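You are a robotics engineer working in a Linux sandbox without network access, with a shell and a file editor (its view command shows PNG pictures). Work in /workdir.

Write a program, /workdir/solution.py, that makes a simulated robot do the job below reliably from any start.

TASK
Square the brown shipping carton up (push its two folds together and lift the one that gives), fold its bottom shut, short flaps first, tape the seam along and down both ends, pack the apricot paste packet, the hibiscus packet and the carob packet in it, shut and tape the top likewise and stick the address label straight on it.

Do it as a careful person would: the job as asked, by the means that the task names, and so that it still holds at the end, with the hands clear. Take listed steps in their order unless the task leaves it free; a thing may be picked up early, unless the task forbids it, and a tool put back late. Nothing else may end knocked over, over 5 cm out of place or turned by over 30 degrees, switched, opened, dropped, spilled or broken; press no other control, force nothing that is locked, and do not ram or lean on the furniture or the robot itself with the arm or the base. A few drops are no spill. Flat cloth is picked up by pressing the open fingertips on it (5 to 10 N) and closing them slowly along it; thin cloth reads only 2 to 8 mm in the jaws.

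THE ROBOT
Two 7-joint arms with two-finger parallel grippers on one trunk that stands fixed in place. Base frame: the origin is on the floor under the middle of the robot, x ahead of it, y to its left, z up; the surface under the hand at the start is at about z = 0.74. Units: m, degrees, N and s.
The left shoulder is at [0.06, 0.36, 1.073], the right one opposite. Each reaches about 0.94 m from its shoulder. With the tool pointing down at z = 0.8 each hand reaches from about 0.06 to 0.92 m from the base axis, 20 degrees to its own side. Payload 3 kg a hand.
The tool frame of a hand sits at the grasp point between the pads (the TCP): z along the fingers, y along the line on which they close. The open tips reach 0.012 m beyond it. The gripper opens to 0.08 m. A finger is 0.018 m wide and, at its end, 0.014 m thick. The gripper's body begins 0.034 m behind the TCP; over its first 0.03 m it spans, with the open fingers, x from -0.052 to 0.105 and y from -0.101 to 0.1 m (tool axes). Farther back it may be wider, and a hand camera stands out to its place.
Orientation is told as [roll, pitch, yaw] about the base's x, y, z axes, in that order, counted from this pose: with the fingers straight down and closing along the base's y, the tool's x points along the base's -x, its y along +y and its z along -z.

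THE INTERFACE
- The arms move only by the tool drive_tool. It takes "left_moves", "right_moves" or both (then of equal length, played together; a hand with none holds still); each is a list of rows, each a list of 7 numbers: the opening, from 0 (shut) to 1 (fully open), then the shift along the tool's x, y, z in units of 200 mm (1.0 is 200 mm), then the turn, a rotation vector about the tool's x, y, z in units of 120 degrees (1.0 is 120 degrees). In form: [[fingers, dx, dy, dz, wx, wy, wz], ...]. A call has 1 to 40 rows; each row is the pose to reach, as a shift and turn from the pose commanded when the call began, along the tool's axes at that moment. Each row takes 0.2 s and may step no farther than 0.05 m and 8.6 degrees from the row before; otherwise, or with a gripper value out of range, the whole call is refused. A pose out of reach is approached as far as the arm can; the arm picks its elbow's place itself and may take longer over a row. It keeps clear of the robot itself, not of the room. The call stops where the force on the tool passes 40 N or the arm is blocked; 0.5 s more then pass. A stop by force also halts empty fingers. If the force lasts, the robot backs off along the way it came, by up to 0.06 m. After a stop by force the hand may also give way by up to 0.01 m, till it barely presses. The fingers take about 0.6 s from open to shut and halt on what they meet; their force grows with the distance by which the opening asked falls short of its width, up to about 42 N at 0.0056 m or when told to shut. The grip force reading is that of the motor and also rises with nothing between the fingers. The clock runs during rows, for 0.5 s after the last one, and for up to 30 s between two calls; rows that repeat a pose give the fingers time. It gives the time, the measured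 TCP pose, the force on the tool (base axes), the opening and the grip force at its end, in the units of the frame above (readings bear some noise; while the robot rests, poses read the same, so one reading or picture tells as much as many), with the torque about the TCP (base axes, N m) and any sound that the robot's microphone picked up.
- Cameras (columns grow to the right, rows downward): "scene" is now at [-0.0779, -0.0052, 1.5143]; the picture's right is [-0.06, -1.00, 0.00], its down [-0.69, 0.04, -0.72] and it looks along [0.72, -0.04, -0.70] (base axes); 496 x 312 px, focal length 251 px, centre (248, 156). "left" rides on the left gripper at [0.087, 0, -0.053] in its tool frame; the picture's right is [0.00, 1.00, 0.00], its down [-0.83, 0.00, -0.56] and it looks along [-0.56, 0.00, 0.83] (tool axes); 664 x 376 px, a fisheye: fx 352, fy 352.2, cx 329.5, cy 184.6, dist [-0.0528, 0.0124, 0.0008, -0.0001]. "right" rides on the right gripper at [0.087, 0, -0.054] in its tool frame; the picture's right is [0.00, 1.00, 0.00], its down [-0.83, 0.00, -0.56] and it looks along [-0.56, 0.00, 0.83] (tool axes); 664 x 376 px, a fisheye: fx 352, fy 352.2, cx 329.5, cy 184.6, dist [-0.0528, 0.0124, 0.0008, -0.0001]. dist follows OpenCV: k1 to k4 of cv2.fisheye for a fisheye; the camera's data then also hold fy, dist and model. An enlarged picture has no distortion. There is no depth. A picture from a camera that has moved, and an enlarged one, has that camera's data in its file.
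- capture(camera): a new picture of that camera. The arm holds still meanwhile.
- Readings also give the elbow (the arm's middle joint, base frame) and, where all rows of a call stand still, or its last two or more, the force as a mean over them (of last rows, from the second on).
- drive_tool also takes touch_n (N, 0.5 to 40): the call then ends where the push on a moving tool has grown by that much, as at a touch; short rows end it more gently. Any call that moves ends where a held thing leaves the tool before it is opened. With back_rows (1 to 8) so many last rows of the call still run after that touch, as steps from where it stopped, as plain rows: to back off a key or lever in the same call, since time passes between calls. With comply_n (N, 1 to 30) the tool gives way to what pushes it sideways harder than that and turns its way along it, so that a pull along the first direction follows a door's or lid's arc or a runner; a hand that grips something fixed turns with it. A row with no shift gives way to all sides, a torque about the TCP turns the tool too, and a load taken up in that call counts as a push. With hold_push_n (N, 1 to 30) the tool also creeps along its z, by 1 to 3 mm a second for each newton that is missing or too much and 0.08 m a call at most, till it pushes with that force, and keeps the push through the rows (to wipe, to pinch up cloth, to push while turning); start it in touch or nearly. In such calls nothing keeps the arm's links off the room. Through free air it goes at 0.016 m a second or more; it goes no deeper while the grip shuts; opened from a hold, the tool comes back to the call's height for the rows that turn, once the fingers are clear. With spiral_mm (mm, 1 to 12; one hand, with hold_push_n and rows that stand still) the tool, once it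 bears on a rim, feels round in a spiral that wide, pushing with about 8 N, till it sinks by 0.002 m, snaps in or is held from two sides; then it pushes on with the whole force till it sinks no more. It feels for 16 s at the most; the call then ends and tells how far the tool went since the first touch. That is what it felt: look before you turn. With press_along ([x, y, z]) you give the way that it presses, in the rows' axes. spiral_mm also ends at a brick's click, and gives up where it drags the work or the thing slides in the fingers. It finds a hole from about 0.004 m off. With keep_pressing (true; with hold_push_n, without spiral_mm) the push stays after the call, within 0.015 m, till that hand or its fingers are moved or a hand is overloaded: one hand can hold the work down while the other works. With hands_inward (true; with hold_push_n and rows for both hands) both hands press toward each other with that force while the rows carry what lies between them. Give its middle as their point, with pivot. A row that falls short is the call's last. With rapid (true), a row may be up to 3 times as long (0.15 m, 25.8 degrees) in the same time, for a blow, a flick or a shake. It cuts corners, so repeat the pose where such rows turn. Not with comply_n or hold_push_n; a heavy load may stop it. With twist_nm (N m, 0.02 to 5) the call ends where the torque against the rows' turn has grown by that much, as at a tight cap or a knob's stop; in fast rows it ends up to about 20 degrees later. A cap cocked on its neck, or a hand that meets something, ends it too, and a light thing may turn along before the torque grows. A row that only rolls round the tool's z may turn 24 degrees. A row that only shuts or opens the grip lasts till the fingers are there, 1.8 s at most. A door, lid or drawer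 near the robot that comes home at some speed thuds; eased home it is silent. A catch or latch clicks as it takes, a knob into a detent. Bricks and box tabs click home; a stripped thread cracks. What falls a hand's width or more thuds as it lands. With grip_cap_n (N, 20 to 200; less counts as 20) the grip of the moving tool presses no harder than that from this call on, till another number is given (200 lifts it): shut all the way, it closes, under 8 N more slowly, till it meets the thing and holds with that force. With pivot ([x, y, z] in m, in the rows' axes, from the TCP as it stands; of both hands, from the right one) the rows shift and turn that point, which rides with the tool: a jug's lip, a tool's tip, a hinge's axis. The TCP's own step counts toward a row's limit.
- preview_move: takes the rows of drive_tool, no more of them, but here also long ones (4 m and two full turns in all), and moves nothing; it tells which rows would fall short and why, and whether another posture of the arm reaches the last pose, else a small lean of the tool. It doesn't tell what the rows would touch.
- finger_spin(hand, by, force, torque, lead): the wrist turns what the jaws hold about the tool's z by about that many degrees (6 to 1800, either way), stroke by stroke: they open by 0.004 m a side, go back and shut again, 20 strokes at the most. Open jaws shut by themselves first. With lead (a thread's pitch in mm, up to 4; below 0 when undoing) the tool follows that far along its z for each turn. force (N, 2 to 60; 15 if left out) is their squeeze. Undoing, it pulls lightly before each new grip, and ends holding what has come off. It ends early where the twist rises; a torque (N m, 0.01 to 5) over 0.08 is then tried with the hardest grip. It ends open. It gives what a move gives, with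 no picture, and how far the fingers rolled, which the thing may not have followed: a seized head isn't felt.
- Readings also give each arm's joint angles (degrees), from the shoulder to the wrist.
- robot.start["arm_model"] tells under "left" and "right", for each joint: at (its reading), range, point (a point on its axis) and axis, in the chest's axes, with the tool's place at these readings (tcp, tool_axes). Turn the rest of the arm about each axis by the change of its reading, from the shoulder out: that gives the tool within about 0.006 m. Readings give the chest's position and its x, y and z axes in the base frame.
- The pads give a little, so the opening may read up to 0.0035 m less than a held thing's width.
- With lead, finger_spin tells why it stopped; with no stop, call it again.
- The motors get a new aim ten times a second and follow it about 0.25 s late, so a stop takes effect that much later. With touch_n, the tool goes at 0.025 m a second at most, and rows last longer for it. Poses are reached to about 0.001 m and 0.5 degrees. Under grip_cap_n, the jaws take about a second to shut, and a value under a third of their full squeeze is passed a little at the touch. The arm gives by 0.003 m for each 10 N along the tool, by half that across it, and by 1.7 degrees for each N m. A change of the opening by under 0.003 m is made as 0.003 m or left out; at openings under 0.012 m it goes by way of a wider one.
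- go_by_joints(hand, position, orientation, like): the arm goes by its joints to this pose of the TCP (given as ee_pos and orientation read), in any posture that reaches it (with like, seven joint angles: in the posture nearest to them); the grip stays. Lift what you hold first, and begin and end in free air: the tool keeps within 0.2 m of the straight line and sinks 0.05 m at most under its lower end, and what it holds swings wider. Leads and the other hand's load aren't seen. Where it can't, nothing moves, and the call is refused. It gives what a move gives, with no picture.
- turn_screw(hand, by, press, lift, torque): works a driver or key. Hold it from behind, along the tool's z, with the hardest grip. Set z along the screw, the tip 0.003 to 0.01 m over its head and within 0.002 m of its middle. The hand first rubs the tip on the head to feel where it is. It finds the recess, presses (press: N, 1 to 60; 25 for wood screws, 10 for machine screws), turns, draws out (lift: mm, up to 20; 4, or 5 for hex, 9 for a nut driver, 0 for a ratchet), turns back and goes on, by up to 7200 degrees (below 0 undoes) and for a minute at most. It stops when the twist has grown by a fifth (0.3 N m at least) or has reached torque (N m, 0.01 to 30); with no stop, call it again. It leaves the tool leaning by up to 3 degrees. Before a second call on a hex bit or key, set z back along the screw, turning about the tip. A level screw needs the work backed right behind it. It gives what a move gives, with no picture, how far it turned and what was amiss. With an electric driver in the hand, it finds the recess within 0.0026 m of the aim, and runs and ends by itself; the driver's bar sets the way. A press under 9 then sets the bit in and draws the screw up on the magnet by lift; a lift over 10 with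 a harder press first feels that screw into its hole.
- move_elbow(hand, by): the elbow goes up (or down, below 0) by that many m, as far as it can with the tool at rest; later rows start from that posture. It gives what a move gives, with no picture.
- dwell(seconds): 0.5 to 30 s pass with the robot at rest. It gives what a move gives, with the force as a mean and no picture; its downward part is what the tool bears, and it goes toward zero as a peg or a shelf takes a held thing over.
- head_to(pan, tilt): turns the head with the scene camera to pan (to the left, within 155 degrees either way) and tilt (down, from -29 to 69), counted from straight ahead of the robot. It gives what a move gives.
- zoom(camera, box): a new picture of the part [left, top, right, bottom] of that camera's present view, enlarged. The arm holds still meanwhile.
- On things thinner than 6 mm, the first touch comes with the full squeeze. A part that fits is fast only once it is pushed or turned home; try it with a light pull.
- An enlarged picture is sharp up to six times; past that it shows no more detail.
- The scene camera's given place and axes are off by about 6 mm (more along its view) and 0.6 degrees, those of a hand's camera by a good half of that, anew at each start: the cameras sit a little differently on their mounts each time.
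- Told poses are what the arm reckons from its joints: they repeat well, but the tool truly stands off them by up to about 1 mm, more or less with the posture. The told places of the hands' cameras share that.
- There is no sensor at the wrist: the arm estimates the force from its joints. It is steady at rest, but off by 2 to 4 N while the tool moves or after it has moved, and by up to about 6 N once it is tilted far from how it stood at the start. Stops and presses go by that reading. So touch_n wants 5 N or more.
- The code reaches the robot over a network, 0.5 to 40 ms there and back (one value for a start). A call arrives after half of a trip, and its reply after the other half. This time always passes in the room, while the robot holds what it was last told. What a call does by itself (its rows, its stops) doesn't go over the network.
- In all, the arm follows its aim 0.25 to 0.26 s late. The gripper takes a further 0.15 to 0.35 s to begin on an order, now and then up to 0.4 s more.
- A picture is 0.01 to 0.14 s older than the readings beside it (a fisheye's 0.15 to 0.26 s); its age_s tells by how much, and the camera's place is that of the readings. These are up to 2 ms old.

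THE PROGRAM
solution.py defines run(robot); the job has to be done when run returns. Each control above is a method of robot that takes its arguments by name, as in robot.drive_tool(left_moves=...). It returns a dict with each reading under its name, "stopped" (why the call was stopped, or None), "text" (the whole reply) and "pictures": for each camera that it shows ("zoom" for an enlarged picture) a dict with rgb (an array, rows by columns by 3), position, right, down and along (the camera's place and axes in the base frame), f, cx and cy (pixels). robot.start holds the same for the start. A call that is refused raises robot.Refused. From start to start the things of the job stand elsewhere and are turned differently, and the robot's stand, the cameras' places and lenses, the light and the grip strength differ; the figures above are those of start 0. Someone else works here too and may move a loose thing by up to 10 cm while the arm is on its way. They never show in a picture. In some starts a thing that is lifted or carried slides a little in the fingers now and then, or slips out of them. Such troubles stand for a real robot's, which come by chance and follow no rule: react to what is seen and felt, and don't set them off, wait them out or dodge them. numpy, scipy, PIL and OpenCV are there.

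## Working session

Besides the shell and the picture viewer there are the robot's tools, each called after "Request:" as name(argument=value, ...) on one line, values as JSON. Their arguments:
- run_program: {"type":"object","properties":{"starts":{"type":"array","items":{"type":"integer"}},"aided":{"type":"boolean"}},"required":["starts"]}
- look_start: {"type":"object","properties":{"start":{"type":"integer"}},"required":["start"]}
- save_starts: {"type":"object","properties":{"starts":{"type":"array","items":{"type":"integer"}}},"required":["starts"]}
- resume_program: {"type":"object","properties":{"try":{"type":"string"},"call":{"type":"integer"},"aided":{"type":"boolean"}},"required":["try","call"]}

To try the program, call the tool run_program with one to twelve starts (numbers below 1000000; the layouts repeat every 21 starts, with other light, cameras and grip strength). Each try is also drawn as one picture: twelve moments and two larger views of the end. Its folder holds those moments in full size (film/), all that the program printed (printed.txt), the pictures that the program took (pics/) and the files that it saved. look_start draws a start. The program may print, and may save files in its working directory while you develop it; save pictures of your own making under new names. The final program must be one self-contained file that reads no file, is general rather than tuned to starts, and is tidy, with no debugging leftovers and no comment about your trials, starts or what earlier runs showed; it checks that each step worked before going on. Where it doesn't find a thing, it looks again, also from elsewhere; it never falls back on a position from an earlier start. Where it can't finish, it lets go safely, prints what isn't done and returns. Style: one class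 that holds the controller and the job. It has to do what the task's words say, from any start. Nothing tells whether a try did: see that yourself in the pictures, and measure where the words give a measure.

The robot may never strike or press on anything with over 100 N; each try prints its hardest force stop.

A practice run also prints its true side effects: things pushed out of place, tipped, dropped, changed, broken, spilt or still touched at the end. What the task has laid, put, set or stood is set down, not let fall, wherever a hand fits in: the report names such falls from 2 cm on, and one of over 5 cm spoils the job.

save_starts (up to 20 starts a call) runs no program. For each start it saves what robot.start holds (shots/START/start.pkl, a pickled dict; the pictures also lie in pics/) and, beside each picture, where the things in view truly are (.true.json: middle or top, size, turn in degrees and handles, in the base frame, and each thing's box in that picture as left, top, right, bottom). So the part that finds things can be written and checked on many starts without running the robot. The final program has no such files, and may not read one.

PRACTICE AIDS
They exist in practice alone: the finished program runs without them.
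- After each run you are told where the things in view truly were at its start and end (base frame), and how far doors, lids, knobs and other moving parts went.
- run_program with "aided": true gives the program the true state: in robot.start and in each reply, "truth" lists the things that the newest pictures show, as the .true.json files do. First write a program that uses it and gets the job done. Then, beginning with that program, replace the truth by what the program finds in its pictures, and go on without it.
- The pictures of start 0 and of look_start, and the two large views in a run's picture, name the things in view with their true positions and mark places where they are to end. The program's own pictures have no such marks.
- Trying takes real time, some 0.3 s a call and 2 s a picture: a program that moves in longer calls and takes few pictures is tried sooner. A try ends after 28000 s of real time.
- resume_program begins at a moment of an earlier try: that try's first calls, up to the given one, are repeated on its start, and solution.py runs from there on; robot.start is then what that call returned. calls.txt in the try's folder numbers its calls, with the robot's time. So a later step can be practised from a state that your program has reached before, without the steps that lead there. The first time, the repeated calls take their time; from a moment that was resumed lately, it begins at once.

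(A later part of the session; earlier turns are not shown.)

```bash
cd /workdir && cat src/b_poses.py src/d_look.py
```

```text
# Goals of the hands: dicts from a hand to (position, axes, opening). A way is a list of goals.
# A grasp is a way that begins where the hand looks at the thing and ends with the jaws shut on it and two goals that lift it.

LOW_RIM, HIGH_RIM = TABLE + WALL + BOARD, TABLE + WALL + FLAP
TIP, HEEL, TOE = vec(0, 0, 0.012), vec(-0.009, 0, 0.012), vec(0.009, 0, 0.012)

# The gun's frame: from the roll's middle along the handle to the head, to the left of that and up, as it lies.
ROLLER, GRIP, GUN_TILT = vec(0.104, -0.056, 0), vec(-0.064, -0.022, 0.007), 5
GUN = np.vstack([beads((-0.177, -0.022, 0), (-0.067, -0.022, 0), 4, 0.017), beads(ROLLER - 0.015 * Z, ROLLER + 0.015 * Z, 2, 0.015),
                 [(0.028 * cos(a), 0.028 * sin(a), 0, 0.033) for a in range(0, 360, 60)], (0.063, -0.041, 0, 0.028)])
GUN_AXES = axes(-X * sin(GUN_TILT) - Z * cos(GUN_TILT), -X)
GUN_IN_HAND = carried(GUN, -GRIP @ GUN_AXES, GUN_AXES.T)


def frame(x, y, yaw):
    return vec(x, y, 0), heading(yaw)


def pressing(hand, place, spin, lean):
    """Fingertips on the middle of the flat carton."""
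    centre, u = frame(*place)
    return {hand: (*placing(centre + (TABLE + 0.004) * Z, leaning(turn(Z, spin) @ u, lean, -1), TOE if lean else TIP), 1.0)}


def folding(place, camera, angle, push, press=0.0):
    """The left hand behind the fold that stays down and the right hand on the other, the short walls raised by angle."""
    middle, u = frame(*place)
    foot = middle + u * (run_in(angle) - HALF_FLAT) + TABLE * Z
    lean = np.interp(angle, (40, 68), (0, 23))
    p, R = placing(foot + push * u + (0.001 + 0.018 * sin(lean)) * Z, leaning(u, lean, -1), HEEL)
    body = p + R @ vec(-0.052, 0, -0.04) - foot
    p -= u * max(0, body @ u - body[2] * cos(angle) / max(sin(angle), 0.01) + BOARD - push)
    fold = foot + 2 * HALF_LONG * u + 2 * HALF_WIDE * (cos(angle) * u + sin(angle) * Z)
    fold += (0.0015 + 0.004 * max(0, cos(angle)) - press) * Z + (np.interp(angle, (60, 88), (0.018, -0.003)) - push) * u
    slanted = leaning(-u, np.interp(angle, (60, 90, 135), (8, 20, 35)), camera)
    return {"left": (p, R, 0.25), "right": (*placing(fold, slanted, HEEL if camera > 0 else TOE), 0.7)}


def between(start, end, f):
    return start + f * vec(*(end - start)[:2], wrap(end[2] - start[2]))


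def near(place, other, distance, angle, period=360):
    return math.dist(place[:2], other[:2]) < distance and abs(wrap(place[2] - other[2], period)) < angle


def tumbling(start, end, shape, tilt, f, gap, lift=0.0):
    """Both hands on the carton's sides, the part f through a quarter turn that brings its near side up.

    The yaws of start and end point to the left hand. The shape gives half the width between the hands, how far the
    carton reaches behind and below the fingertips, how far above its middle these are and the hands' lean.
    The hands point ahead by tilt at first."""
    half, back, below, above, lean = shape
    centre, k = frame(*between(start, end, f))
    centre -= left_of(k) * above * f
    d = -Z * cos(tilt - 90 * f) - left_of(k) * sin(tilt - 90 * f)
    centre[2] = TABLE + back * sin(90 * f) + below * cos(90 * f) + lift
    return {hand: (*placing(centre - n * (half + gap), axes(n * sin(lean) + d * cos(lean), d * sin(lean) - n * cos(lean)), HEEL), 0.6)
            for hand, n in (("left", -k), ("right", k))}


TUBE_UP = (HALF_LONG + BOARD, HALF_TUBE, 0.09, 0.0165, 50)
BOX_OVER = (HALF_WIDE + BOARD, HALF_LONG + BOARD, 0.1, 0, 55)
BOX_UP = (HALF_WIDE + BOARD, 0.075, HALF_LONG + BOARD, 0, 50)
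TUMBLE_WAY = [(0, 0.015), (0.25, 0, 0.015), (0.5, 0, 0.015), (0.75, 0, 0.015), (1, 0.006), (1, 0.02, 0.025)]


def tucking(place, rim, along, up, jaws=1.0):
    """The inner finger of each hand at a short flap, so far inside and above its hinge."""
    centre, k = frame(*place)
    goals = {}
    for hand, n in (("left", -k), ("right", k)):
        R = axes(n * sin(20) - Z * cos(20), left_of(k))
        finger = TIP + Y * (0.007 + 0.04 * jaws) * np.sign(R[:, 1] @ n)
        goals[hand] = (*placing(centre + n * (along - HALF_LONG) + Z * (rim - BOARD + up), R, finger), jaws)
    return goals


def closing(place, rim, bend, radius=None):
    """The hands on the outsides of the long flaps, which are bent inwards by bend."""
    centre, t = frame(*place)
    radius = radius or np.interp(bend, (45, 75), (0.059, 0.048))
    return {hand: (*placing(centre + n * (radius * sin(bend) - BOARD * cos(bend) - HALF_WIDE)
                            + Z * (rim + radius * cos(bend) + BOARD * sin(bend)), leaning(n, 38, -1), TOE if bend > 52 else HEEL), 0.7)
            for hand, n in (("left", -left_of(t)), ("right", left_of(t)))}


def holding(hand, place, back=0.0, up=0.0):
    """One hand's fingertips on both short flaps of the packed carton, close to the long flap on its own side."""
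    centre, t = frame(*place)
    n = left_of(t) * (1 if hand == "right" else -1)
    return {hand: (*placing(centre + n * (0.028 - HALF_WIDE - back) + Z * (LOW_RIM - 0.006 + up), leaning(n, 12, -1), TIP), 1.0)}


def spreading(place, half, bend):
    """The hands on the insides of the flaps that stand half from the centre, which are bent outwards by bend."""
    centre, k = frame(*place)
    hinge = LOW_RIM - BOARD * (half > HALF_WIDE)
    return {hand: (*placing(centre + n * (half + 0.052 * sin(bend)) + Z * (hinge + 0.052 * cos(bend)), leaning(-n, 22, -1), TOE), 0.6)
            for hand, n in (("left", k), ("right", -k))}


def sliding(hand, start, end, rim, side, bend, camera):
    """The way of a hand that slides the carton by the flap on the side so many degrees from the seam's direction,
    raising a flap that lies far out. The jaws are open at the first two goals and at the last."""
    def pinch(f, bend, jaws):
        centre, out = frame(*between(start, end, f) + side * Z)
        up, fingers = (Z * cos(angle) - out * sin(angle) for angle in (bend, raised))
        return {hand: (centre + out * (half + BOARD / 2) + Z * hinge + up * (FLAP - 0.014), axes(-fingers, camera * left_of(out)), jaws)}

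    (half, hinge), raised = (HALF_WIDE, rim) if side % 180 else (HALF_LONG, rim - BOARD), max(bend, -25)
    return [moved(pinch(0, bend, 0.6), back=0.045), pinch(0, bend, 0.6), *(pinch(f, raised, 0.0) for f in np.linspace(0, 1, 9)),
            moved(pinch(1, raised, 0.6), back=0.06)]


def gun_grasps(place):
    """The jaws slide along the handle up to the roll, rolled towards the robot as far as the reach demands.
    They lift the gun level."""
    def at(roll, ahead, up, jaws, aside=0.0):
        return {"left": (centre + R @ (GRIP + (ahead, aside, 0)) + (TABLE + 0.029 + up) * Z, R @ turn(X, roll) @ GUN_AXES, jaws)}

    def way(roll, loose):
        return [at(roll, -0.014, 0.08, 0.7), at(roll, -0.014, 0.035, 0.7), at(roll, -0.014, 0, 0.7), *[at(roll, -0.014, 0, loose)] * 5,
                at(roll, 0.016, 0, loose), at(roll, 0.014, 0, loose), at(roll, 0.014, 0, 0.0),
                at(roll, 0.014, 0.04, 0.0), at(0, 0.014, 0.09, 0.0, -0.207 * sin(roll))]

    centre, R = frame(*place)[0], turn(Z, place[2])
    return [way(roll, 0.35 + (roll / 65) ** 2) for roll in (0, 5, 10, 15, 20, 28, 35)]


def handle_model(droop, sunk, aside):
    """The gun's handle, turned and shifted in the jaws, in the frame that the gun should have."""
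    return [("red", (CUBE * (0.064, 0.011, 0.0065) + (-0.126, -0.022, 0.0025) - GRIP) @ turn(Y, droop).T + GRIP + (0, aside, -sunk))]


def taping(place, top, s, h, lean, aside=0.0, twist=0.0):
    """The gun with its roller s along the seam and h above the top, its handle leaning forwards; the hand leans more by twist."""
    centre, t = frame(*place)
    a, b = -Z * cos(lean) - t * sin(lean), -t * cos(lean) + Z * sin(lean)
    R = np.column_stack([a, b, np.cross(a, b)])
    return {"left": (centre + s * t + aside * left_of(t) + (top + h) * Z + R @ (GRIP - ROLLER), R @ turn(Z, twist) @ GUN_AXES, 0.0)}


def steadying(place, top, s, spin, lean, camera, jaws=1.0):
    """The right hand's fingertips on the top, on both sides of the seam."""
    centre, t = frame(*place)
    R = leaning(turn(Z, spin) @ t, lean, camera)
    return {"right": (*placing(centre + s * t + top * Z, R, TIP - camera * 0.009 * sin(min(90, 4 * lean)) * X), jaws)}


GUN_WAY = [(-0.03, 0.08, -10, 0.22), (-0.15, 0.04, -25, 0.1), (-0.143, -0.03, -37), (-0.12, 0.015, -25), (-0.075, 0.0125, -25),
           (0.01, 0.0125, 15), (0.1, 0.0125, 50), (0.125, -0.01, 50, 0, 5), (0.15, -0.044, 45)]
AHEAD_OF_GUN = [(0.052, spin, lean, 1) for spin in (55, 45, 65) for lean in (45, 50)]
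BEHIND_GUN = [(-0.055, spin, lean, -1) for spin in (0, 30, 60) for lean in (0, 20, 40)]


def packet_grasps(place, height):
    centre, along = frame(*place)
    goals = [{"left": (centre + (TABLE + TRAY + height - 0.006) * Z, turn(along, roll) @ leaning(way * along, 20), 0.85)}
             for roll in (0, 6, -6) for way in (1, -1)]
    return [[moved(goal, 0.04 * Z, 0.04), moved(goal, back=0.035), goal, *(moved(goal, h * Z, jaws=0.0) for h in (0, 0.02, 0.05))] for goal in goals]


def packing(place, along, roll, height):
    centre, k = frame(*place)
    across = -left_of(k)
    return {"left": (centre + along * k + 0.008 * across + (TABLE + height) * Z, turn(across, roll) @ leaning(across, 20), 0.0)}


OPEN_FLAPS = (0, 0, 0.12, HALF_LONG + 0.057, HALF_WIDE + 0.057, 0.03)
SLOTS = {"apricot paste packet": (-0.056, -25, 0.06), "hibiscus packet": (-0.006, 0, 0.074), "carob packet": (0.058, 25, 0.068)}


def label_grasp(bend, d, lean):
    """The jaws round the label's free third, which begins at bend."""
    return {"right": (*placing(bend, axes(d * sin(lean) - Z * cos(lean), left_of(d)), (0, 0, 0.033)), 0.0)}


def label_grasps(place):
    middle, d = frame(*place)
    goal = label_grasp(middle - d * LABEL_LONG / 6 + (TABLE + FEEDER) * Z, d, 55)
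    return [[moved(goal, 0.04 * Z, 0.04, 0.8), moved(goal, -0.04 * d, jaws=0.8), goal, moved(goal, 0.03 * d + 0.075 * Z), moved(goal, 0.02 * d + 0.13 * Z)]]


def labelling(place, slope):
    """The label with its far edge on the top and the rest sloping up to the jaws."""
    centre, t = frame(*place)
    edge = centre + t * LABEL_LONG / 2 + (LOW_RIM + 0.0005) * Z
    return label_grasp(edge + (LABEL_LONG * 2 / 3 + 0.001 * (1 - slope / 45)) * (Z * sin(slope) - t * cos(slope)), t, 45 + slope / 3)


def dabbing(place, s, up):
    """The hand that laid the label, with its lower fingertip s along it and so far above it."""
    centre, t = frame(*place)
    R = axes(t * sin(30) - Z * cos(30), left_of(t))
    return {"right": (*placing(centre + s * t + (LOW_RIM + up) * Z, R, TIP - 0.02 * Y * np.sign(R[2, 1])), 0.16)}


def only(hand, goals):
    return {hand: goals[hand]}


def moved(goals, by=0.0, back=0.0, jaws=None):
    """The same goals shifted, drawn back along the fingers or with another opening."""
    return {hand: (p + by - back * R[:, 2], R, opening if jaws is None else jaws) for hand, (p, R, opening) in goals.items()}


def legs(way, step, swing):
    """A way cut into straight legs of so many m and degrees at most."""
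    path = way[:1]
    for goal in way[1:]:
        moves = {hand: (p, R, goal[hand][0] - p, Rotation.from_matrix(R.T @ goal[hand][1]).as_rotvec()) for hand, (p, R, _) in path[-1].items()}
        count = max(math.ceil(max(1, np.linalg.norm(shift) / step, math.degrees(np.linalg.norm(w)) / swing)) for _, _, shift, w in moves.values())
        path += [{hand: (p + shift * f, R @ Rotation.from_rotvec(w * f).as_matrix(), goal[hand][2]) for hand, (p, R, shift, w) in moves.items()}
                 for f in np.arange(1, count + 1) / count]
    return path

    # ---------------------------------------------------------------- looking

    def blind(self, camera):
        """Spheres round the parts of the robot that a camera may have in view, and round the gun while it is held."""
        parts = [carried(fingers(self.aim[hand][2]), *self.pose(hand)) + (0, 0, 0, 0.004) if hand == camera else
                 spheres(hand, self.reading(hand, "joint angles"), self.aim[hand][2]) + (0, 0, 0, 0.015) for hand in HANDS]
        if self.has_gun("left"):
            parts.append(carried(GUN_IN_HAND, *self.pose("left")) + (0, 0, 0, 0.012))
        return np.vstack(parts)

    def shoot(self, camera, corners=None):
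        """A new picture with what is needed to chart it; that of the head is enlarged round the given corners."""
        if camera in HANDS:
            self.wait(0.5)
            picture = self.robot.capture(camera=camera)["pictures"][camera]
        else:
            pixels = np.clip(project(self.head, corners), 0, self.head["rgb"].shape[1::-1])
            picture = shifted(self.robot.zoom(camera=camera, box=[int(v) for v in (*pixels.min(0), *pixels.max(0))])["pictures"]["zoom"], *self.skew)
        return picture, self.tint[camera], self.blind(camera), self.table

    def on_table(self, x, y):
        front, ahead = frame(*self.table)
        return 0 < (vec(x, y, 0) - front) @ ahead < WORK_DEPTH and abs((vec(x, y, 0) - front) @ left_of(ahead)) < TABLE_WIDTH / 2

    def find_table(self, shots):
        views = [chart(*shot, vec(0.8, 0, TABLE), 1.2, 0.01) for shot in shots]
        rows, columns = np.nonzero(sum(view["table"] for view in views) > 0.5)
        if len(rows) < 1000:
            raise RuntimeError("the table is not in view")
        middle = views[0]["corner"] + 0.01 * vec(np.median(columns), np.median(rows), 0)
        fits = [fit(views, table_model, (*(middle - 0.35 * heading(yaw))[:2], yaw), (0.08, 0.08, 10)) for yaw in range(-60, 61, 30)]
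        self.table = max(fits, key=lambda place: agreement(views, table_model(*place)))

    def choose_parks(self):
        """Finds each hand a place that is clear of the walls, of the other arm's work and of the head's view of the table's middle."""
        def cost(hand, goal):
            strain, (balls,) = self.sweep(hand, [goal])
            apart = math.dist(goal[hand][0][:2], middle[:2])
            return strain + self.crowding(balls, 0.05) + max(0, -gap(balls[6:], view)) / 0.01 + max(apart - 0.55, 10 * (0.55 - apart))

        front, ahead = frame(*self.table)
        eye, middle = vec(*self.robot.start["pictures"]["scene"]["position"]), front + 0.2 * ahead + 0.05 * left_of(ahead) + 0.85 * Z
        view = np.array([(*(eye + (middle - eye) * f), 0.27 * f) for f in np.linspace(0.2, 1, 12)])
        for hand in HANDS:
            goals = [{hand: (SHOULDER[hand] + 0.42 * heading(bearing) + 0.05 * Z, leaning(ahead, 0, -1), 1.0)} for bearing in range(-60, 61, 5)]
            self.parks.update(min(goals, key=functools.partial(cost, hand)))
        self.robot.head_to(pan=yaw_of(middle - eye), tilt=42)
        self.head = self.robot.capture(camera="scene")["pictures"]["scene"]

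    def spot(self, name, shot, centre, span, pitch):
        """How like a thing the best match in one picture is, and its place. A good match where it was seen last counts first."""
        model, colour, size, height = THINGS[name]
        views = [chart(*shot, flat(centre) + (TABLE + height) * Z, span, pitch)]
        fits = [fit(views, model, self.places[name])] if name in self.places else []
        if not fits or likeness(views, model(*fits[0])) < 0.45:
            fits += search(views, model, colour, size, self.on_table)
        return max(((likeness(views, model(*place)), place) for place in fits if abs(place - centre)[:2].max() < span - 0.04),
                   key=lambda match: match[0], default=(-1, None))

    def survey(self, *names):
        """Looks for things from the parking places and, while one is missing, from along the table's edge."""
        front, ahead = frame(*self.table)
        self.park()
        shots = [self.shoot(hand) for hand in HANDS] + [self.shoot("scene", block(*self.table, (0.25, 0, 0.05), (0.25, 0.62, 0.05)))]
        viewpoints = [("left", 0.33), ("right", -0.3), ("left", 0.05), ("right", -0.05)]
        while True:
            for name in list(names):
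                sightings = [self.spot(name, shot, front + 0.23 * ahead, 0.65, 0.003) for shot in shots]
                best, place = max(sightings, key=lambda sighting: sighting[0])
                if best > LIKE:
                    alike = [other for like, other in sightings if like > 0.7 * best and math.dist(other[:2], place[:2]) < 0.03]
                    self.places[name] = vec(*np.mean(alike, 0)[:2], place[2])
                    names = [other for other in names if other != name]
            if not names:
                return
            if not viewpoints:
                raise RuntimeError("not found: " + ", ".join(names))
            hand, side = viewpoints.pop(0)
            self.swing_to(hand, self.hover({hand: (front + 0.08 * ahead + side * left_of(ahead), leaning(ahead, 0, -1), 1.0)}, 1.1))
            shots = [self.shoot(hand)]
            self.park(hand)

    def see_carton(self, model, *guesses):
        """The carton's place and shape in the head's picture, near one of the guesses or wherever it has got to."""
        x, y, yaw, *shape = guesses[0]
        shot = self.shoot("scene", block(x, y, 0, (0, 0, 0.12), (0.24, 0.28, 0.12)))
        views = [chart(*shot, vec(x, y, TABLE + 0.08), 0.36, 0.0016, blur=1.5)]
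        fits = [fit(views, model, guess) for guess in guesses]
        if max(likeness(views, model(*values)) for values in fits) < 0.5:
            fits += search(views, model, "brown", 0.2, self.on_table, yaw + vec(-24, -12, 0, 12, 24), shape)
        values = max(fits, key=lambda values: agreement(views, model(*values)))
        if likeness(views, model(*values)) < 0.3:
            raise RuntimeError("the carton does not have the shape that it should")
        return values

    def see_flat(self, *guesses):
        self.park()
        self.places["carton"] = self.see_carton(flat_model, *guesses)
        return self.places["carton"]

    def measure_box(self, place, short, long):
        """Measures the standing carton; the arguments tell where it is expected and how its flaps are bent."""
        values = self.see_carton(box_model(self.rim), (*place, short, long))
        self.box, self.bends = values[:3], values[3:]

    def see_box(self, place, short, long):
        self.park()
        self.measure_box(place, short, long)

    def see_label(self, model, place, height):
        """How like a model the head's picture is round a place, and the place that fits best."""
        shot = self.shoot("scene", block(*place, (0, 0, height), (0.14, 0.14, 0.04)))
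        views = [chart(*shot, vec(*place[:2], TABLE + height), 0.15, 0.0012, blur=1.5)]
        found = fit(views, model, place, (0.005, 0.005, 3))
        return likeness(views, model(*found)), found

    def see_sag(self):
        """How far the gun's roller hangs from its place in the hand, by the way that the handle lies in the hand's picture."""
        picture, tint, *_ = self.shoot("left")
        p, R = self.pose("left")
        back = GUN_AXES @ R.T
        view = chart(shifted(picture, back, GRIP - back @ p), tint, (), None, vec(-0.115, -0.022, 0.015), 0.04, 0.0002)
        droop, sunk, _ = fit([view], handle_model, (0, 0, 0), (4, 0.004, 0.002))
        return sunk + (ROLLER - GRIP)[0] * sin(droop)

    def measure_flat(self):
        """Measures the flat carton from two opposite sides, so that a hand camera's errors cancel, and sets the head right by it."""
        self.skew = np.eye(3), np.zeros(3)
        before = self.see_flat(self.places["carton"])
        centre = frame(*before)[0]
        hand = min(HANDS, key=lambda hand: np.linalg.norm(centre - SHOULDER[hand]))
        out = unit(flat(centre - SHOULDER[hand]))
        fits, slots = [], 0
        for d in (left_of(out), -left_of(out)):
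            self.approach({hand: (centre - 0.08 * out - 0.11 * d + 1.02 * Z, leaning(d, 0, -1), 1.0)}, height=1.02)
            views = [chart(*self.shoot(hand), centre + (TABLE + 0.01) * Z, 0.3, 0.0012, blur=2)]
            fits.append(fit(views, flat_model, before))
            slots += agreement(views, slots_model(*fits[-1])) - agreement(views, slots_model(*fits[-1] + 180 * Z))
        after = self.see_flat(before)
        if math.dist(before[:2], after[:2]) > 0.012 or math.dist(fits[0][:2], fits[1][:2]) > 0.05:
            raise RuntimeError("the carton has moved")
        seen, true = self.see_carton(flat_model, (*after, 0)), np.mean(fits, 0)
        spin = turn(Z, true[2] - seen[2])
        self.skew = spin, flat(true) - spin @ flat(seen) - Z * seen[3] / 1000
        self.places["carton"] = true + 180 * (slots < 0) * Z

    def reach_for(self, name, grasps):
        """Brings a hand close to a thing, looking at it from there until it is where it was thought; gives the easiest grasp."""
        for _ in range(4):
            place = self.places[name]
            choice = self.easiest(grasps(place), name, 0.5 * np.arange(len(grasps(place))))
            way = grasps(place)[choice]
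            (hand,) = way[0]
            self.approach(*way)
            like, found = self.spot(name, self.shoot(hand), place, 0.22, 0.0012)
            if like > LIKE:
                found[2] = place[2] + wrap(found[2] - place[2], 180 if name in PACKETS else 360)
                self.places[name] = found
                if near(found, place, 0.02, 12):
                    return grasps(found)[choice][1:]
            else:
                self.survey(name)
        raise RuntimeError(f"the {name} was not where it had been seen")
```

```bash
cd /workdir && cat dev/dbg.py && cat dev/sum.sh dev/lg.sh dev/ed.py dev/t56.py dev/t68.py dev/t80.py
```

```text
# ---- development helpers
import sys, pickle, copy, traceback, time as _time
class Slow(BaseException): pass
_LOG=open('log.txt','w')
def log(*a): _LOG.write(' '.join(str(x) for x in a)+'\n'); _LOG.flush()
def truth(out): return {t['name'].replace('brown shipping carton','C').strip():t for t in out.get('truth',[])}
def fmt(a,k=1,n=0): return '['+' '.join('%.*f'%(n,x*k) for x in a)+']'
def where():
    f=sys._getframe(); names=[]
    while f:
        n=f.f_code.co_name
        if n not in ('where','f','<module>','<listcomp>','<genexpr>','<lambda>','<dictcomp>','run','drive','move'): names.append(n)
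        if n=='drive': break
        f=f.f_back
    return '.'.join(names[::-1])
def true_place(T,name):
    k={'carton':'C','label':'address label','tape gun':'red tape gun'}.get(name,name)
    if k not in T: return None
    c=vec(*T[k]['centre']); y=T[k]['yaw']; a=heading(y)
    if name=='carton': c=c+0.07*a
    if name=='label': y+=90
    if name=='tape gun': c=c+0.037*a+0.006*left_of(a)
    return vec(c[0],c[1],y)
class Spy:
    def __init__(s,r): s.r=r; s.start=r.start; s.Refused=r.Refused; s.n=0; s.T=truth(r.start); s.t=r.start["time"]; s.slow=0; s.patience=2500; s.tell=4
    def __getattr__(s,name):
        def f(**kw):
            s.n+=1; t0=_time.time()
            try: o=getattr(s.r,name)(**kw)
            except s.Refused as e:
                log('#%d'%s.n,where(),name,'REFUSED',str(e)[:200])
                if _time.time()-t0>200: log('   NOTE SLOW',s.n,_time.time()-t0); raise Slow
                raise
            dt=_time.time()-t0; rt=max(1,o.get('time',s.t)-s.t); s.t=o.get('time',s.t)
            if dt>20+12*rt:
                log('   NOTE SLOW',s.n,'%.0f s for %.1f'%(dt,rt)); s.slow+=dt
                if s.slow>s.patience: raise Slow
            s.T.update(truth(o)); T=truth(o); line='#%d t%.0f %s %s'%(s.n,o.get('time',-1),where(),name[:2])+(' REAL%.0f'%dt if dt>s.tell+3*rt else '')
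            for h in HANDS:
                if h+'_moves' in kw or kw.get('hand')==h: line+=' | %s%s F%s T%s o%.1f q%s'%(h[0].upper(),fmt(o[h+'_ee_pos'],1000),fmt(o[h+'_wrist_force']),fmt(o[h+'_torque'],1,2),1000*o[h+'_opening'],fmt(o[h+'_joint angles']))
            line+=' || '+' '.join('%s=%.0f'%(''.join(w[0] for w in n.split()[1:]),t['now']) for n,t in sorted(T.items()) if 'now' in t and abs(t['now'])>1.5 and 'back wall' not in n)
            if 'C' in T: line+=' C%s y%.0f t%s'%(fmt(T['C']['centre'],1000),T['C']['yaw'],T['C']['tilt'])
            if 'left_opening' in o and o['left_grip_force']>8 and o['left_opening']>0.01:
                Rh=Rotation.from_euler('xyz',o['left_orientation'],degrees=True).as_matrix()@TOOL_DOWN
                for n,t in T.items():
                    d=Rh.T@(vec(*t.get('centre',(0,0,0)))-o['left_ee_pos'])
                    if (n=='red tape gun' and np.linalg.norm(d)<0.12) or (n.endswith('packet') and np.linalg.norm(d)<0.04): line+=' HELD '+n[:5]+fmt(d,1000)+'g%.0f'%o['left_grip_force']+' tilt%s/%.0f'%(t['tilt'],math.degrees(math.acos(min(1,(Rh@GUN_AXES.T)[2,2]))))
            log(line)
            note=[l[:200] for l in o['text'].split('\n') if name in('drive_tool','go_by_joints','dwell') and not l.startswith(('left_','right_','time','chest','head','truth','left joints','right joints','stops so far','hardest press'))]
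            if note: log('   NOTE',s.n,note)
            return o
        return f
class Dev(Job):
    def __init__(s,robot): super().__init__(Spy(robot)); s.k=0; s.dump=[]
    def shoot(s,camera,corners=None):
        shot=super().shoot(camera,corners); s.k+=1
        pickle.dump({'n':s.robot.n,'camera':camera,'where':where(),'tint':shot[1],'blind':shot[2],'skew':s.skew,'T':s.robot.T,'table':s.table,'places':dict(s.places),'rim':s.rim,'box':s.box,'bends':s.bends},open('shot%03d.pkl'%s.robot.n,'wb')); return shot
    def spot(s,name,shot,centre,span,pitch):
        like,p=super().spot(name,shot,centre,span,pitch); t=true_place(s.robot.T,name)
        log('   SPOT',name,'%.2f'%like,p is not None and fmt(p*(1000,1000,1)),'err',None if t is None or p is None else fmt((*1000*(p-t)[:2],wrap(p[2]-t[2],180)))); return like,p
    def see_carton(s,model,*guess):
        global likeness
        keep=likeness
        def spy(*a): s.like=keep(*a); return s.like
        likeness=spy
        try: v=super().see_carton(model,*guess)
        finally: likeness=keep
        T=s.robot.T; t=None
        if 'C' in T:
            c=flat(T['C']['centre']); u=heading(T['C']['yaw']); n=left_of(u)
            t=c+0.07*u if model is flat_model else c+u*(0.07-run_in(v[3])) if model is tube_model else c+n*0.0718*np.sign(n@(flat(v[:3])-c))
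        log('   SEE',model.__name__,'%.2f'%s.like,fmt(v[:2],1000),fmt(v[2:]),'err',t is not None and fmt((*1000*(v[:2]-t[:2]),wrap(v[2]-T['C']['yaw'],180)),1,1)); return v
    def see_label(s,model,place,height):
        like,p=super().see_label(model,place,height); t=true_place(s.robot.T,'label')
        log('   LABEL',model.__name__,'%.2f'%like,'off',fmt((p-place)*(1000,1000,1),1,1),'true off',t is not None and fmt((*1000*(t-place)[:2],wrap(t[2]-place[2],180)),1,1)); return like,p
    def see_sag(s):
        v=super().see_sag(); log('   SAG %.1f'%(1000*v)); return v
    def measure_flat(s):
        super().measure_flat(); t=true_place(s.robot.T,'carton'); p=s.places['carton']
        log('   FLAT',fmt(p*(1000,1000,1)),'skew',fmt(s.skew[1]+s.skew[0]@flat(p)-flat(p),1000,1),'%.1f'%yaw_of(s.skew[0][:,0]),'err',t is not None and fmt((*1000*(p-t)[:2],wrap(p[2]-t[2])),1,1))
    def best_place(s,costs,yaws):
        p=super().best_place(costs,yaws); log('   PLAN',costs.__name__,fmt(p*(1000,1000,1)),fmt(costs(p),1,1)); return p
    KEEP=('homes','aim','tint','places','parks','load','table','head','bench','berth','dock','box','bends','skew','rim','taped','creased')
    def back_off(s):
        try: super().back_off()
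        except Exception as e: log('BACKOFF FAILED',repr(e)); raise
    def drive(s,first=0,last=99,tries=2):
        class Stop(Exception): pass
        def wrapped(k,what,step):
            n=[0]
            def f():
                if not n[0]: pickle.dump({'n':s.robot.n,'time':s.state['time'],**{a:copy.deepcopy(getattr(s,a)) for a in s.KEEP}},open('state%02d.pkl'%k,'wb'))
                n[0]+=1; log('STEP',k,what,'at call',s.robot.n,'t=%.0f'%s.state['time'])
                try: step()
                except (RuntimeError,s.robot.Refused) as e:
                    log('FAILED',k,repr(e),'|',' < '.join('%s:%d'%(f.name,f.lineno) for f in traceback.extract_tb(e.__traceback__)[::-1]))
                    if n[0]>=tries: print('GAVE UP',k,what,e); raise Stop
                    raise
            return what,f
        steps=[wrapped(k,*x) for k,x in list(enumerate(s.steps()))[first:last]]; s.steps=lambda:list(steps)
        try: s.work(); log('DONE t=%.0f'%s.state['time'])
        except (Stop,Slow): pass
#!/bin/bash
# sum.sh run-prefix [pattern] [width]
for d in /workdir/runs/$1*; do echo "== $(basename $d)"; grep -h "${2:-FAILED\|NOTE\|DONE}" $d/log.txt | sed "s/, 'hardest press[^']*'//; s/; the commanded pose is now the measured one//; s/ < f:.*//; s/RuntimeError//; s/, approached as far as the arm can//; s/ (1 is at the shoulder)//; s/ (the readings are from after the stop)//" | grep -v "heard\|\['hardest press" | cut -c1-${3:-200} | head -${N:-14}; done
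#!/bin/bash
# lg.sh run from to : calls from..to without pictures and free moves (A=1 all), joint angles with Q=1, torques with T=1, flaps with P=1
awk -v a=$2 -v b=${3:-9999} '/^#/{n=substr($1,2)+0} n>=a && n<=b' /workdir/runs/$1/log.txt | sed "s/_run_module_as_main._run_code.//" | grep -v " dw ||.*shoot\|shoot.* dw\| ca ||\| zo ||" | if [ -z "$A" ]; then grep -v "^#.*\(swing_to\|rise\) "; else cat; fi | sed 's/see_carton.see_carton/see/; s/^\(\S*\) t[0-9]* \(work.\)\?attempt\./\1 /; s/back_off.back_off/BACK/; s/ dr |//; s/[lrfb]bf=90 //g; s/[lr]w=8[789] //g; s/ t90//; s/; the commanded pose is now the measured one//; s/ (the readings are from after the stop)//; s/, approached as far as the arm can//' | if [ -z "$Q" ]; then sed 's/ q\[[^]]*\]//g'; else cat; fi | if [ -z "$T" ]; then sed 's/ T\[[^]]*\]//g'; else cat; fi | if [ -z "$P" ]; then sed 's/[a-z]*=-\?[0-9]* //g'; else cat; fi | cut -c1-${W:-200}
def sub(p,a,b):
    p='/workdir/'+p; s=open(p).read(); assert s.count(a)==1,(p,a,s.count(a)); open(p,'w').write(s.replace(a,b))
def redef(p,name,new):
    """replace a def (method or function) by new text"""
    import re
    p='/workdir/'+p; s=open(p).read(); m=re.search(r'^( *)def %s\(.*?(?=^\n+(?:\1)?\S|\Z)'%name,s,re.S|re.M)
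    L=s.split('\n'); i=s[:m.start()].count('\n'); ind=len(m.group(1)); j=i+1
    while j<len(L) and (not L[j].strip() or len(L[j])-len(L[j].lstrip())>ind): j+=1
    while not L[j-1].strip(): j-=1
    open(p,'w').write('\n'.join(L[:i]+(new.strip('\n').split('\n') if new else [])+L[j+(not new):]))
exec(open('/workdir/dev/t52.py').read().split('\nif __name__')[0])
def restore(run,k):
    j=setup(int(run.split('start')[1])%21); j.__dict__.update(pickle.load(open('/workdir/runs/%s/state%02d.pkl'%(run,k),'rb'))); return j
np.set_printoptions(precision=3,suppress=True,linewidth=200)
exec(open('/workdir/dev/t56.py').read())
import json,glob
from PIL import Image
def loadpic(f):
    d=json.load(open(f[:-4]+'.json')); d={k:(np.array(v) if isinstance(v,list) else v) for k,v in d.items()}; d['rgb']=np.array(Image.open(f).convert('RGB')); return d
def shots(run):
    pk=sorted(glob.glob('/workdir/runs/%s/shot*.pkl'%run)); pics=[f for f in sorted(glob.glob('/workdir/runs/%s/pics/*.png'%run)) if not f.endswith('scene.png') and '/000_' not in f]
    for a,b in zip(pk,pics):
        s=pickle.load(open(a,'rb')); p=loadpic(b)
        if s['camera']=='scene': p=shifted(p,*s['skew'])
        s['shot']=(p,s['tint'],s['blind'],s['table']); s['file']=b; yield s
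if __name__=='__main__':
  for run in sys.argv[2:]:
    out=[]
    for s in shots(run):
        if 'measure_flat' in s['where'] and s['camera']!='scene':
            T=s['T']['C']; t=flat(T['centre'])+0.07*heading(T['yaw']); before=s['places']['carton']
            v=[chart(*s['shot'],frame(*before)[0]+(TABLE+0.01)*Z,0.3,0.0012,blur=2)]
            f=fit(v,flat_model,before); out.append('%s'%np.round((1000*(f-t)[:2]),1))
        if 'find_things' in s['where']: break
    print(run,*out)
exec(open('/workdir/dev/t68.py').read().split('\nif __name__')[0])
exec('class Job2(Job):\n'+open('/workdir/src/d_look.py').read()); Job=Job2
def gm(c): return lambda x,y,yaw:[("red", block(x, y, yaw, (-0.126, -0.022, 0.029), (0.064, 0.011, 0.015))),('orange', disc(x, y, 0.053, float(c), 0.053)), ("red", disc(x, y, 0.036, 0.056, 0.058))]
for run in sys.argv[2:]:
    o={'0.02':[],'0.035':[]}; j=setup(int(run.split('start')[1])%21); t=None
    S=list(shots(run)); T=[s['T']['red tape gun'] for s in S if 'red tape gun' in s['T']][0]; a=heading(T['yaw']); t=vec(*(vec(*T['centre'])+0.037*a+0.006*left_of(a))[:2],T['yaw'])
    for s in S:
        close='reach_for' in s['where'] and '.tape.' in s['where'] and 'survey' not in s['where']
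        if close or 'find_things' in s['where']:
            for c in o:
                THINGS['tape gun']=(gm(c),'red',0.07,0.058); j.table=s['table']; j.places=dict(s['places']); front,ahead=frame(*j.table)
                like,p=j.spot('tape gun',s['shot'],*((j.places['tape gun'],0.22,0.0012) if close else (front+0.23*ahead,0.65,0.003)))
                o[c].append('%s %.2f %s'%(s['camera'][0]+'*'*close,like,'' if p is None else '[%.0f %.0f %.0f]'%(*1000*(p-t)[:2],wrap(p[2]-t[2]))))
        if close: break
    for c in o: print(run[4:],c[:4],' | '.join(o[c]),flush=True)
```

```bash
cd /workdir && grep -n "STEP\|FAILED\|PLAN" runs/090_start18/log.txt | cut -c1-220; n=$(grep "STEP 6" runs/090_start18/log.txt | head -1 | sed 's/.*call \([0-9]*\).*/\1/'); P=1 W=230 dev/lg.sh 090_start18 $((n-12)) | head -70
```

```text
1:STEP 0 find the carton at call 0 t=0
15:STEP 1 measure the carton at call 10 t=8
37:STEP 2 find the other things at call 27 t=31
58:   PLAN bench_cost [669 5 92] [0.0 0.0 0.0 0.1 0.2]
59:   PLAN berth_cost [729 -50 92] [0.8 0.0 0.0 0.0 0.0 0.2]
60:   PLAN dock_cost [688 -1 26] [0.0 1.1 0.1 1.4 0.1 0.4 0.3]
61:STEP 3 square the carton up at call 32 t=34
64:   PLAN squaring_cost [775 -24 -83] [0.8 0.0 0.2 0.0]
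102:STEP 4 stand it on its top at call 68 t=151
120:STEP 5 fold the bottom's short flaps at call 84 t=184
136:STEP 6 fold the bottom's long flaps at call 97 t=218
178:FAILED 6 RuntimeError('the carton did not come along') | bring:1196 < fold_long_flaps:1235 < f:1631
180:STEP 6 fold the bottom's long flaps at call 135 t=289
196:FAILED 6 RuntimeError('the carton does not have the shape that it should') | see_carton:1005 < see_carton:1603 < measure_box:1015 < see_box:1020 < bring:1195 < fold_long_flaps:1235 < f:1631
198:STEP 6 fold the bottom's long flaps at call 150 t=314
200:FAILED 6 RuntimeError('the carton does not have the shape that it should') | see_carton:1005 < see_carton:1603 < measure_box:1015 < see_box:1020 < bring:1179 < fold_long_flaps:1235 < f:1631
   SEE model 0.54 [672 5] [92 2 -24] err [3.7 -2.5 -1.2]
#86 fold_short_flaps.approach L[466 468 1123] F[-1 -1 1] o16.0 | R[474 -432 1123] F[0 0 -2] o16.0 ||  C[597 4 861] y-87
#89 fold_short_flaps.approach L[666 204 936] F[-1 0 2] o16.0 | R[679 -193 936] F[-1 1 -1] o16.0 || C[597 4 861] y-87
#90 fold_short_flaps L[668 132 876] F[-2 -4 2] o79.9 | R[676 -122 875] F[0 6 -2] o79.9 || lbf=145 rbf=150 C[597 5 862] y-88
#91 fold_short_flaps.wait dw || lbf=146 rbf=151 C[597 4 861] y-87
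#92 fold_short_flaps L[669 123 943] F[-0 1 1] o79.9 | R[677 -113 943] F[0 -1 -3] o79.4 || lbf=88 rbf=91 C[597 4 861] y-87
#93 fold_short_flaps L[667 178 1003] F[-1 -0 1] o79.9 | R[678 -168 1003] F[-0 0 -3] o79.4 || lbf=88 rbf=91 C[597 4 861] y-87
   SEE model 0.57 [673 5] [91 87 -24] err [4.3 -2.6 -1.6]
STEP 6 fold the bottom's long flaps at call 97 t=218
   SEE model 0.56 [672 5] [91 94 -38] err [3.3 -2.7 -1.6]
#99 fold_long_flaps.bring.approach L[465 469 1123] F[-0 0 1] o47.9 ||  C[597 4 861] y-87
#102 fold_long_flaps.bring.approach L[547 2 996] F[-1 0 2] o47.9 || lbf=88 rbf=91 C[597 4 861] y-87
#103 fold_long_flaps.bring L[577 3 962] F[-1 1 0] o47.9 || lbf=88 rbf=91 C[617 5 861] y-88
#104 fold_long_flaps.bring L[577 3 962] F[-1 1 1] o0.0 || lbf=88 rbf=91 C[617 5 861] y-88
#105 fold_long_flaps.bring L[647 85 962] F[-2 0 1] o0.0 || lbf=88 rbf=91 C[655 29 861] y-101
#106 fold_long_flaps.bring L[647 85 962] F[-2 0 1] o48.2 || lbf=88 rbf=91 C[666 14 861] y-99
#107 fold_long_flaps.bring L[636 107 1016] F[0 -0 2] o48.2 || lbf=88 rbf=91 C[666 14 861] y-99
   SEE model 0.56 [741 1] [81 72 -51] err [4.4 -1.5 -0.0]
#111 fold_long_flaps.bring.approach R[474 -432 1123] F[0 -0 -1] o48.4 ||  C[666 14 861] y-99
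#113 fold_long_flaps.bring.approach R[609 22 987] F[1 0 1] o48.4 || lbf=88 rbf=91 C[666 14 861] y-99
#114 fold_long_flaps.bring R[647 16 962] F[1 0 1] o48.4 || lbf=88 rbf=91 C[683 11 868] y-99 t93
#115 fold_long_flaps.bring R[647 16 962] F[0 -0 1] o0.0 || lbf=88 rbf=91 C[681 12 861] y-99
#116 fold_long_flaps.bring R[646 84 963] F[-0 -1 0] o0.0 || lbf=88 rbf=91 C[681 12 861] y-99
#117 fold_long_flaps.bring R[646 84 962] F[-0 -1 0] o48.3 || lbf=88 rbf=91 C[681 12 861] y-99
#118 fold_long_flaps.bring R[635 107 1015] F[1 -0 -1] o48.3 || lbf=88 rbf=91 C[681 12 861] y-99
   SEE model 0.59 [756 -2] [80 39 -31] err [3.8 -2.3 -0.5]
#123 fold_long_flaps.bring.approach R[474 -433 1123] F[0 -1 -1] o48.3 ||  C[681 12 861] y-99
#125 fold_long_flaps.bring.approach R[638 18 1000] F[-0 -1 1] o48.3 || lbf=88 rbf=91 C[681 12 861] y-99
#126 fold_long_flaps.bring R[663 14 974] F[0 -3 20] o49.7 || fbf=14 lbf=88 rbf=91 C[682 12 861] y-99
#127 fold_long_flaps.bring R[662 14 966] F[1 0 8] o0.0 || fbf=51 ftf=15 lbf=88 rbf=91 C[639 18 855] y-99 t80
#128 fold_long_flaps.bring R[646 84 965] F[0 -2 6] o0.0 || fbf=50 ftf=12 lbf=88 rbf=91 C[639 72 850] y-108 t72
#129 fold_long_flaps.bring R[647 84 967] F[1 -0 2] o48.2 || fbf=36 ftf=9 lbf=88 rbf=91 C[653 50 857] y-106 t79
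#130 fold_long_flaps.bring R[635 106 1015] F[1 -2 -1] o48.0 || fbf=27 ftf=5 lbf=88 rbf=91 C[671 45 861] y-107
   SEE model 0.65 [749 19] [73 -175 10] err [9.8 -5.0 -0.3]
FAILED 6 RuntimeError('the carton did not come along') | bring:1196 < fold_long_flaps:1235 < f:1631
#135 BACK.wait dw ||  C[671 45 861] y-107
STEP 6 fold the bottom's long flaps at call 135 t=289
   SEE model 0.66 [750 19] [71 -176 7] err [10.2 -4.7 -1.6]
#137 fold_long_flaps.bring.approach R[474 -433 1123] F[-1 1 -1] o48.0 ||  C[671 45 861] y-107
#140 fold_long_flaps.bring.approach R[694 38 1012] F[-1 -0 -2] o48.0 || fbf=27 ftf=5 lbf=88 rbf=91 C[671 45 861] y-107
#141 fold_long_flaps.bring R[688 40 967] F[-1 0 -0] o48.0 || fbf=27 ftf=5 lbf=88 rbf=91 C[671 45 861] y-107
#142 fold_long_flaps.bring R[688 40 970] F[-1 -0 3] o3.2 || fbf=13 ftf=3 lbf=88 rbf=91 C[685 41 861] y-108 t85
#143 fold_long_flaps.bring R[659 57 967] F[0 -0 -1] o3.2 || fbf=19 ftf=4 lbf=88 rbf=91 C[660 55 858] y-154 t79
#144 fold_long_flaps.bring R[659 57 967] F[1 -0 -1] o48.2 || fbf=19 ftf=4 lbf=88 rbf=91 C[665 44 860] y-154 t84
#145 fold_long_flaps.bring R[663 50 1026] F[1 0 -1] o48.2 || fbf=20 ftf=4 lbf=88 rbf=91 C[654 60 861] y-151
FAILED 6 RuntimeError('the carton does not have the shape that it should') | see_carton:1005 < see_carton:1603 < measure_box:1015 < see_box:1020 < bring:1195 < fold_long_flaps:1235 < f:1631
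#150 BACK.wait dw ||  C[654 60 861] y-151
STEP 6 fold the bottom's long flaps at call 150 t=314
FAILED 6 RuntimeError('the carton does not have the shape that it should') | see_carton:1005 < see_carton:1603 < measure_box:1015 < see_box:1020 < bring:1179 < fold_long_flaps:1235 < f:1631
```

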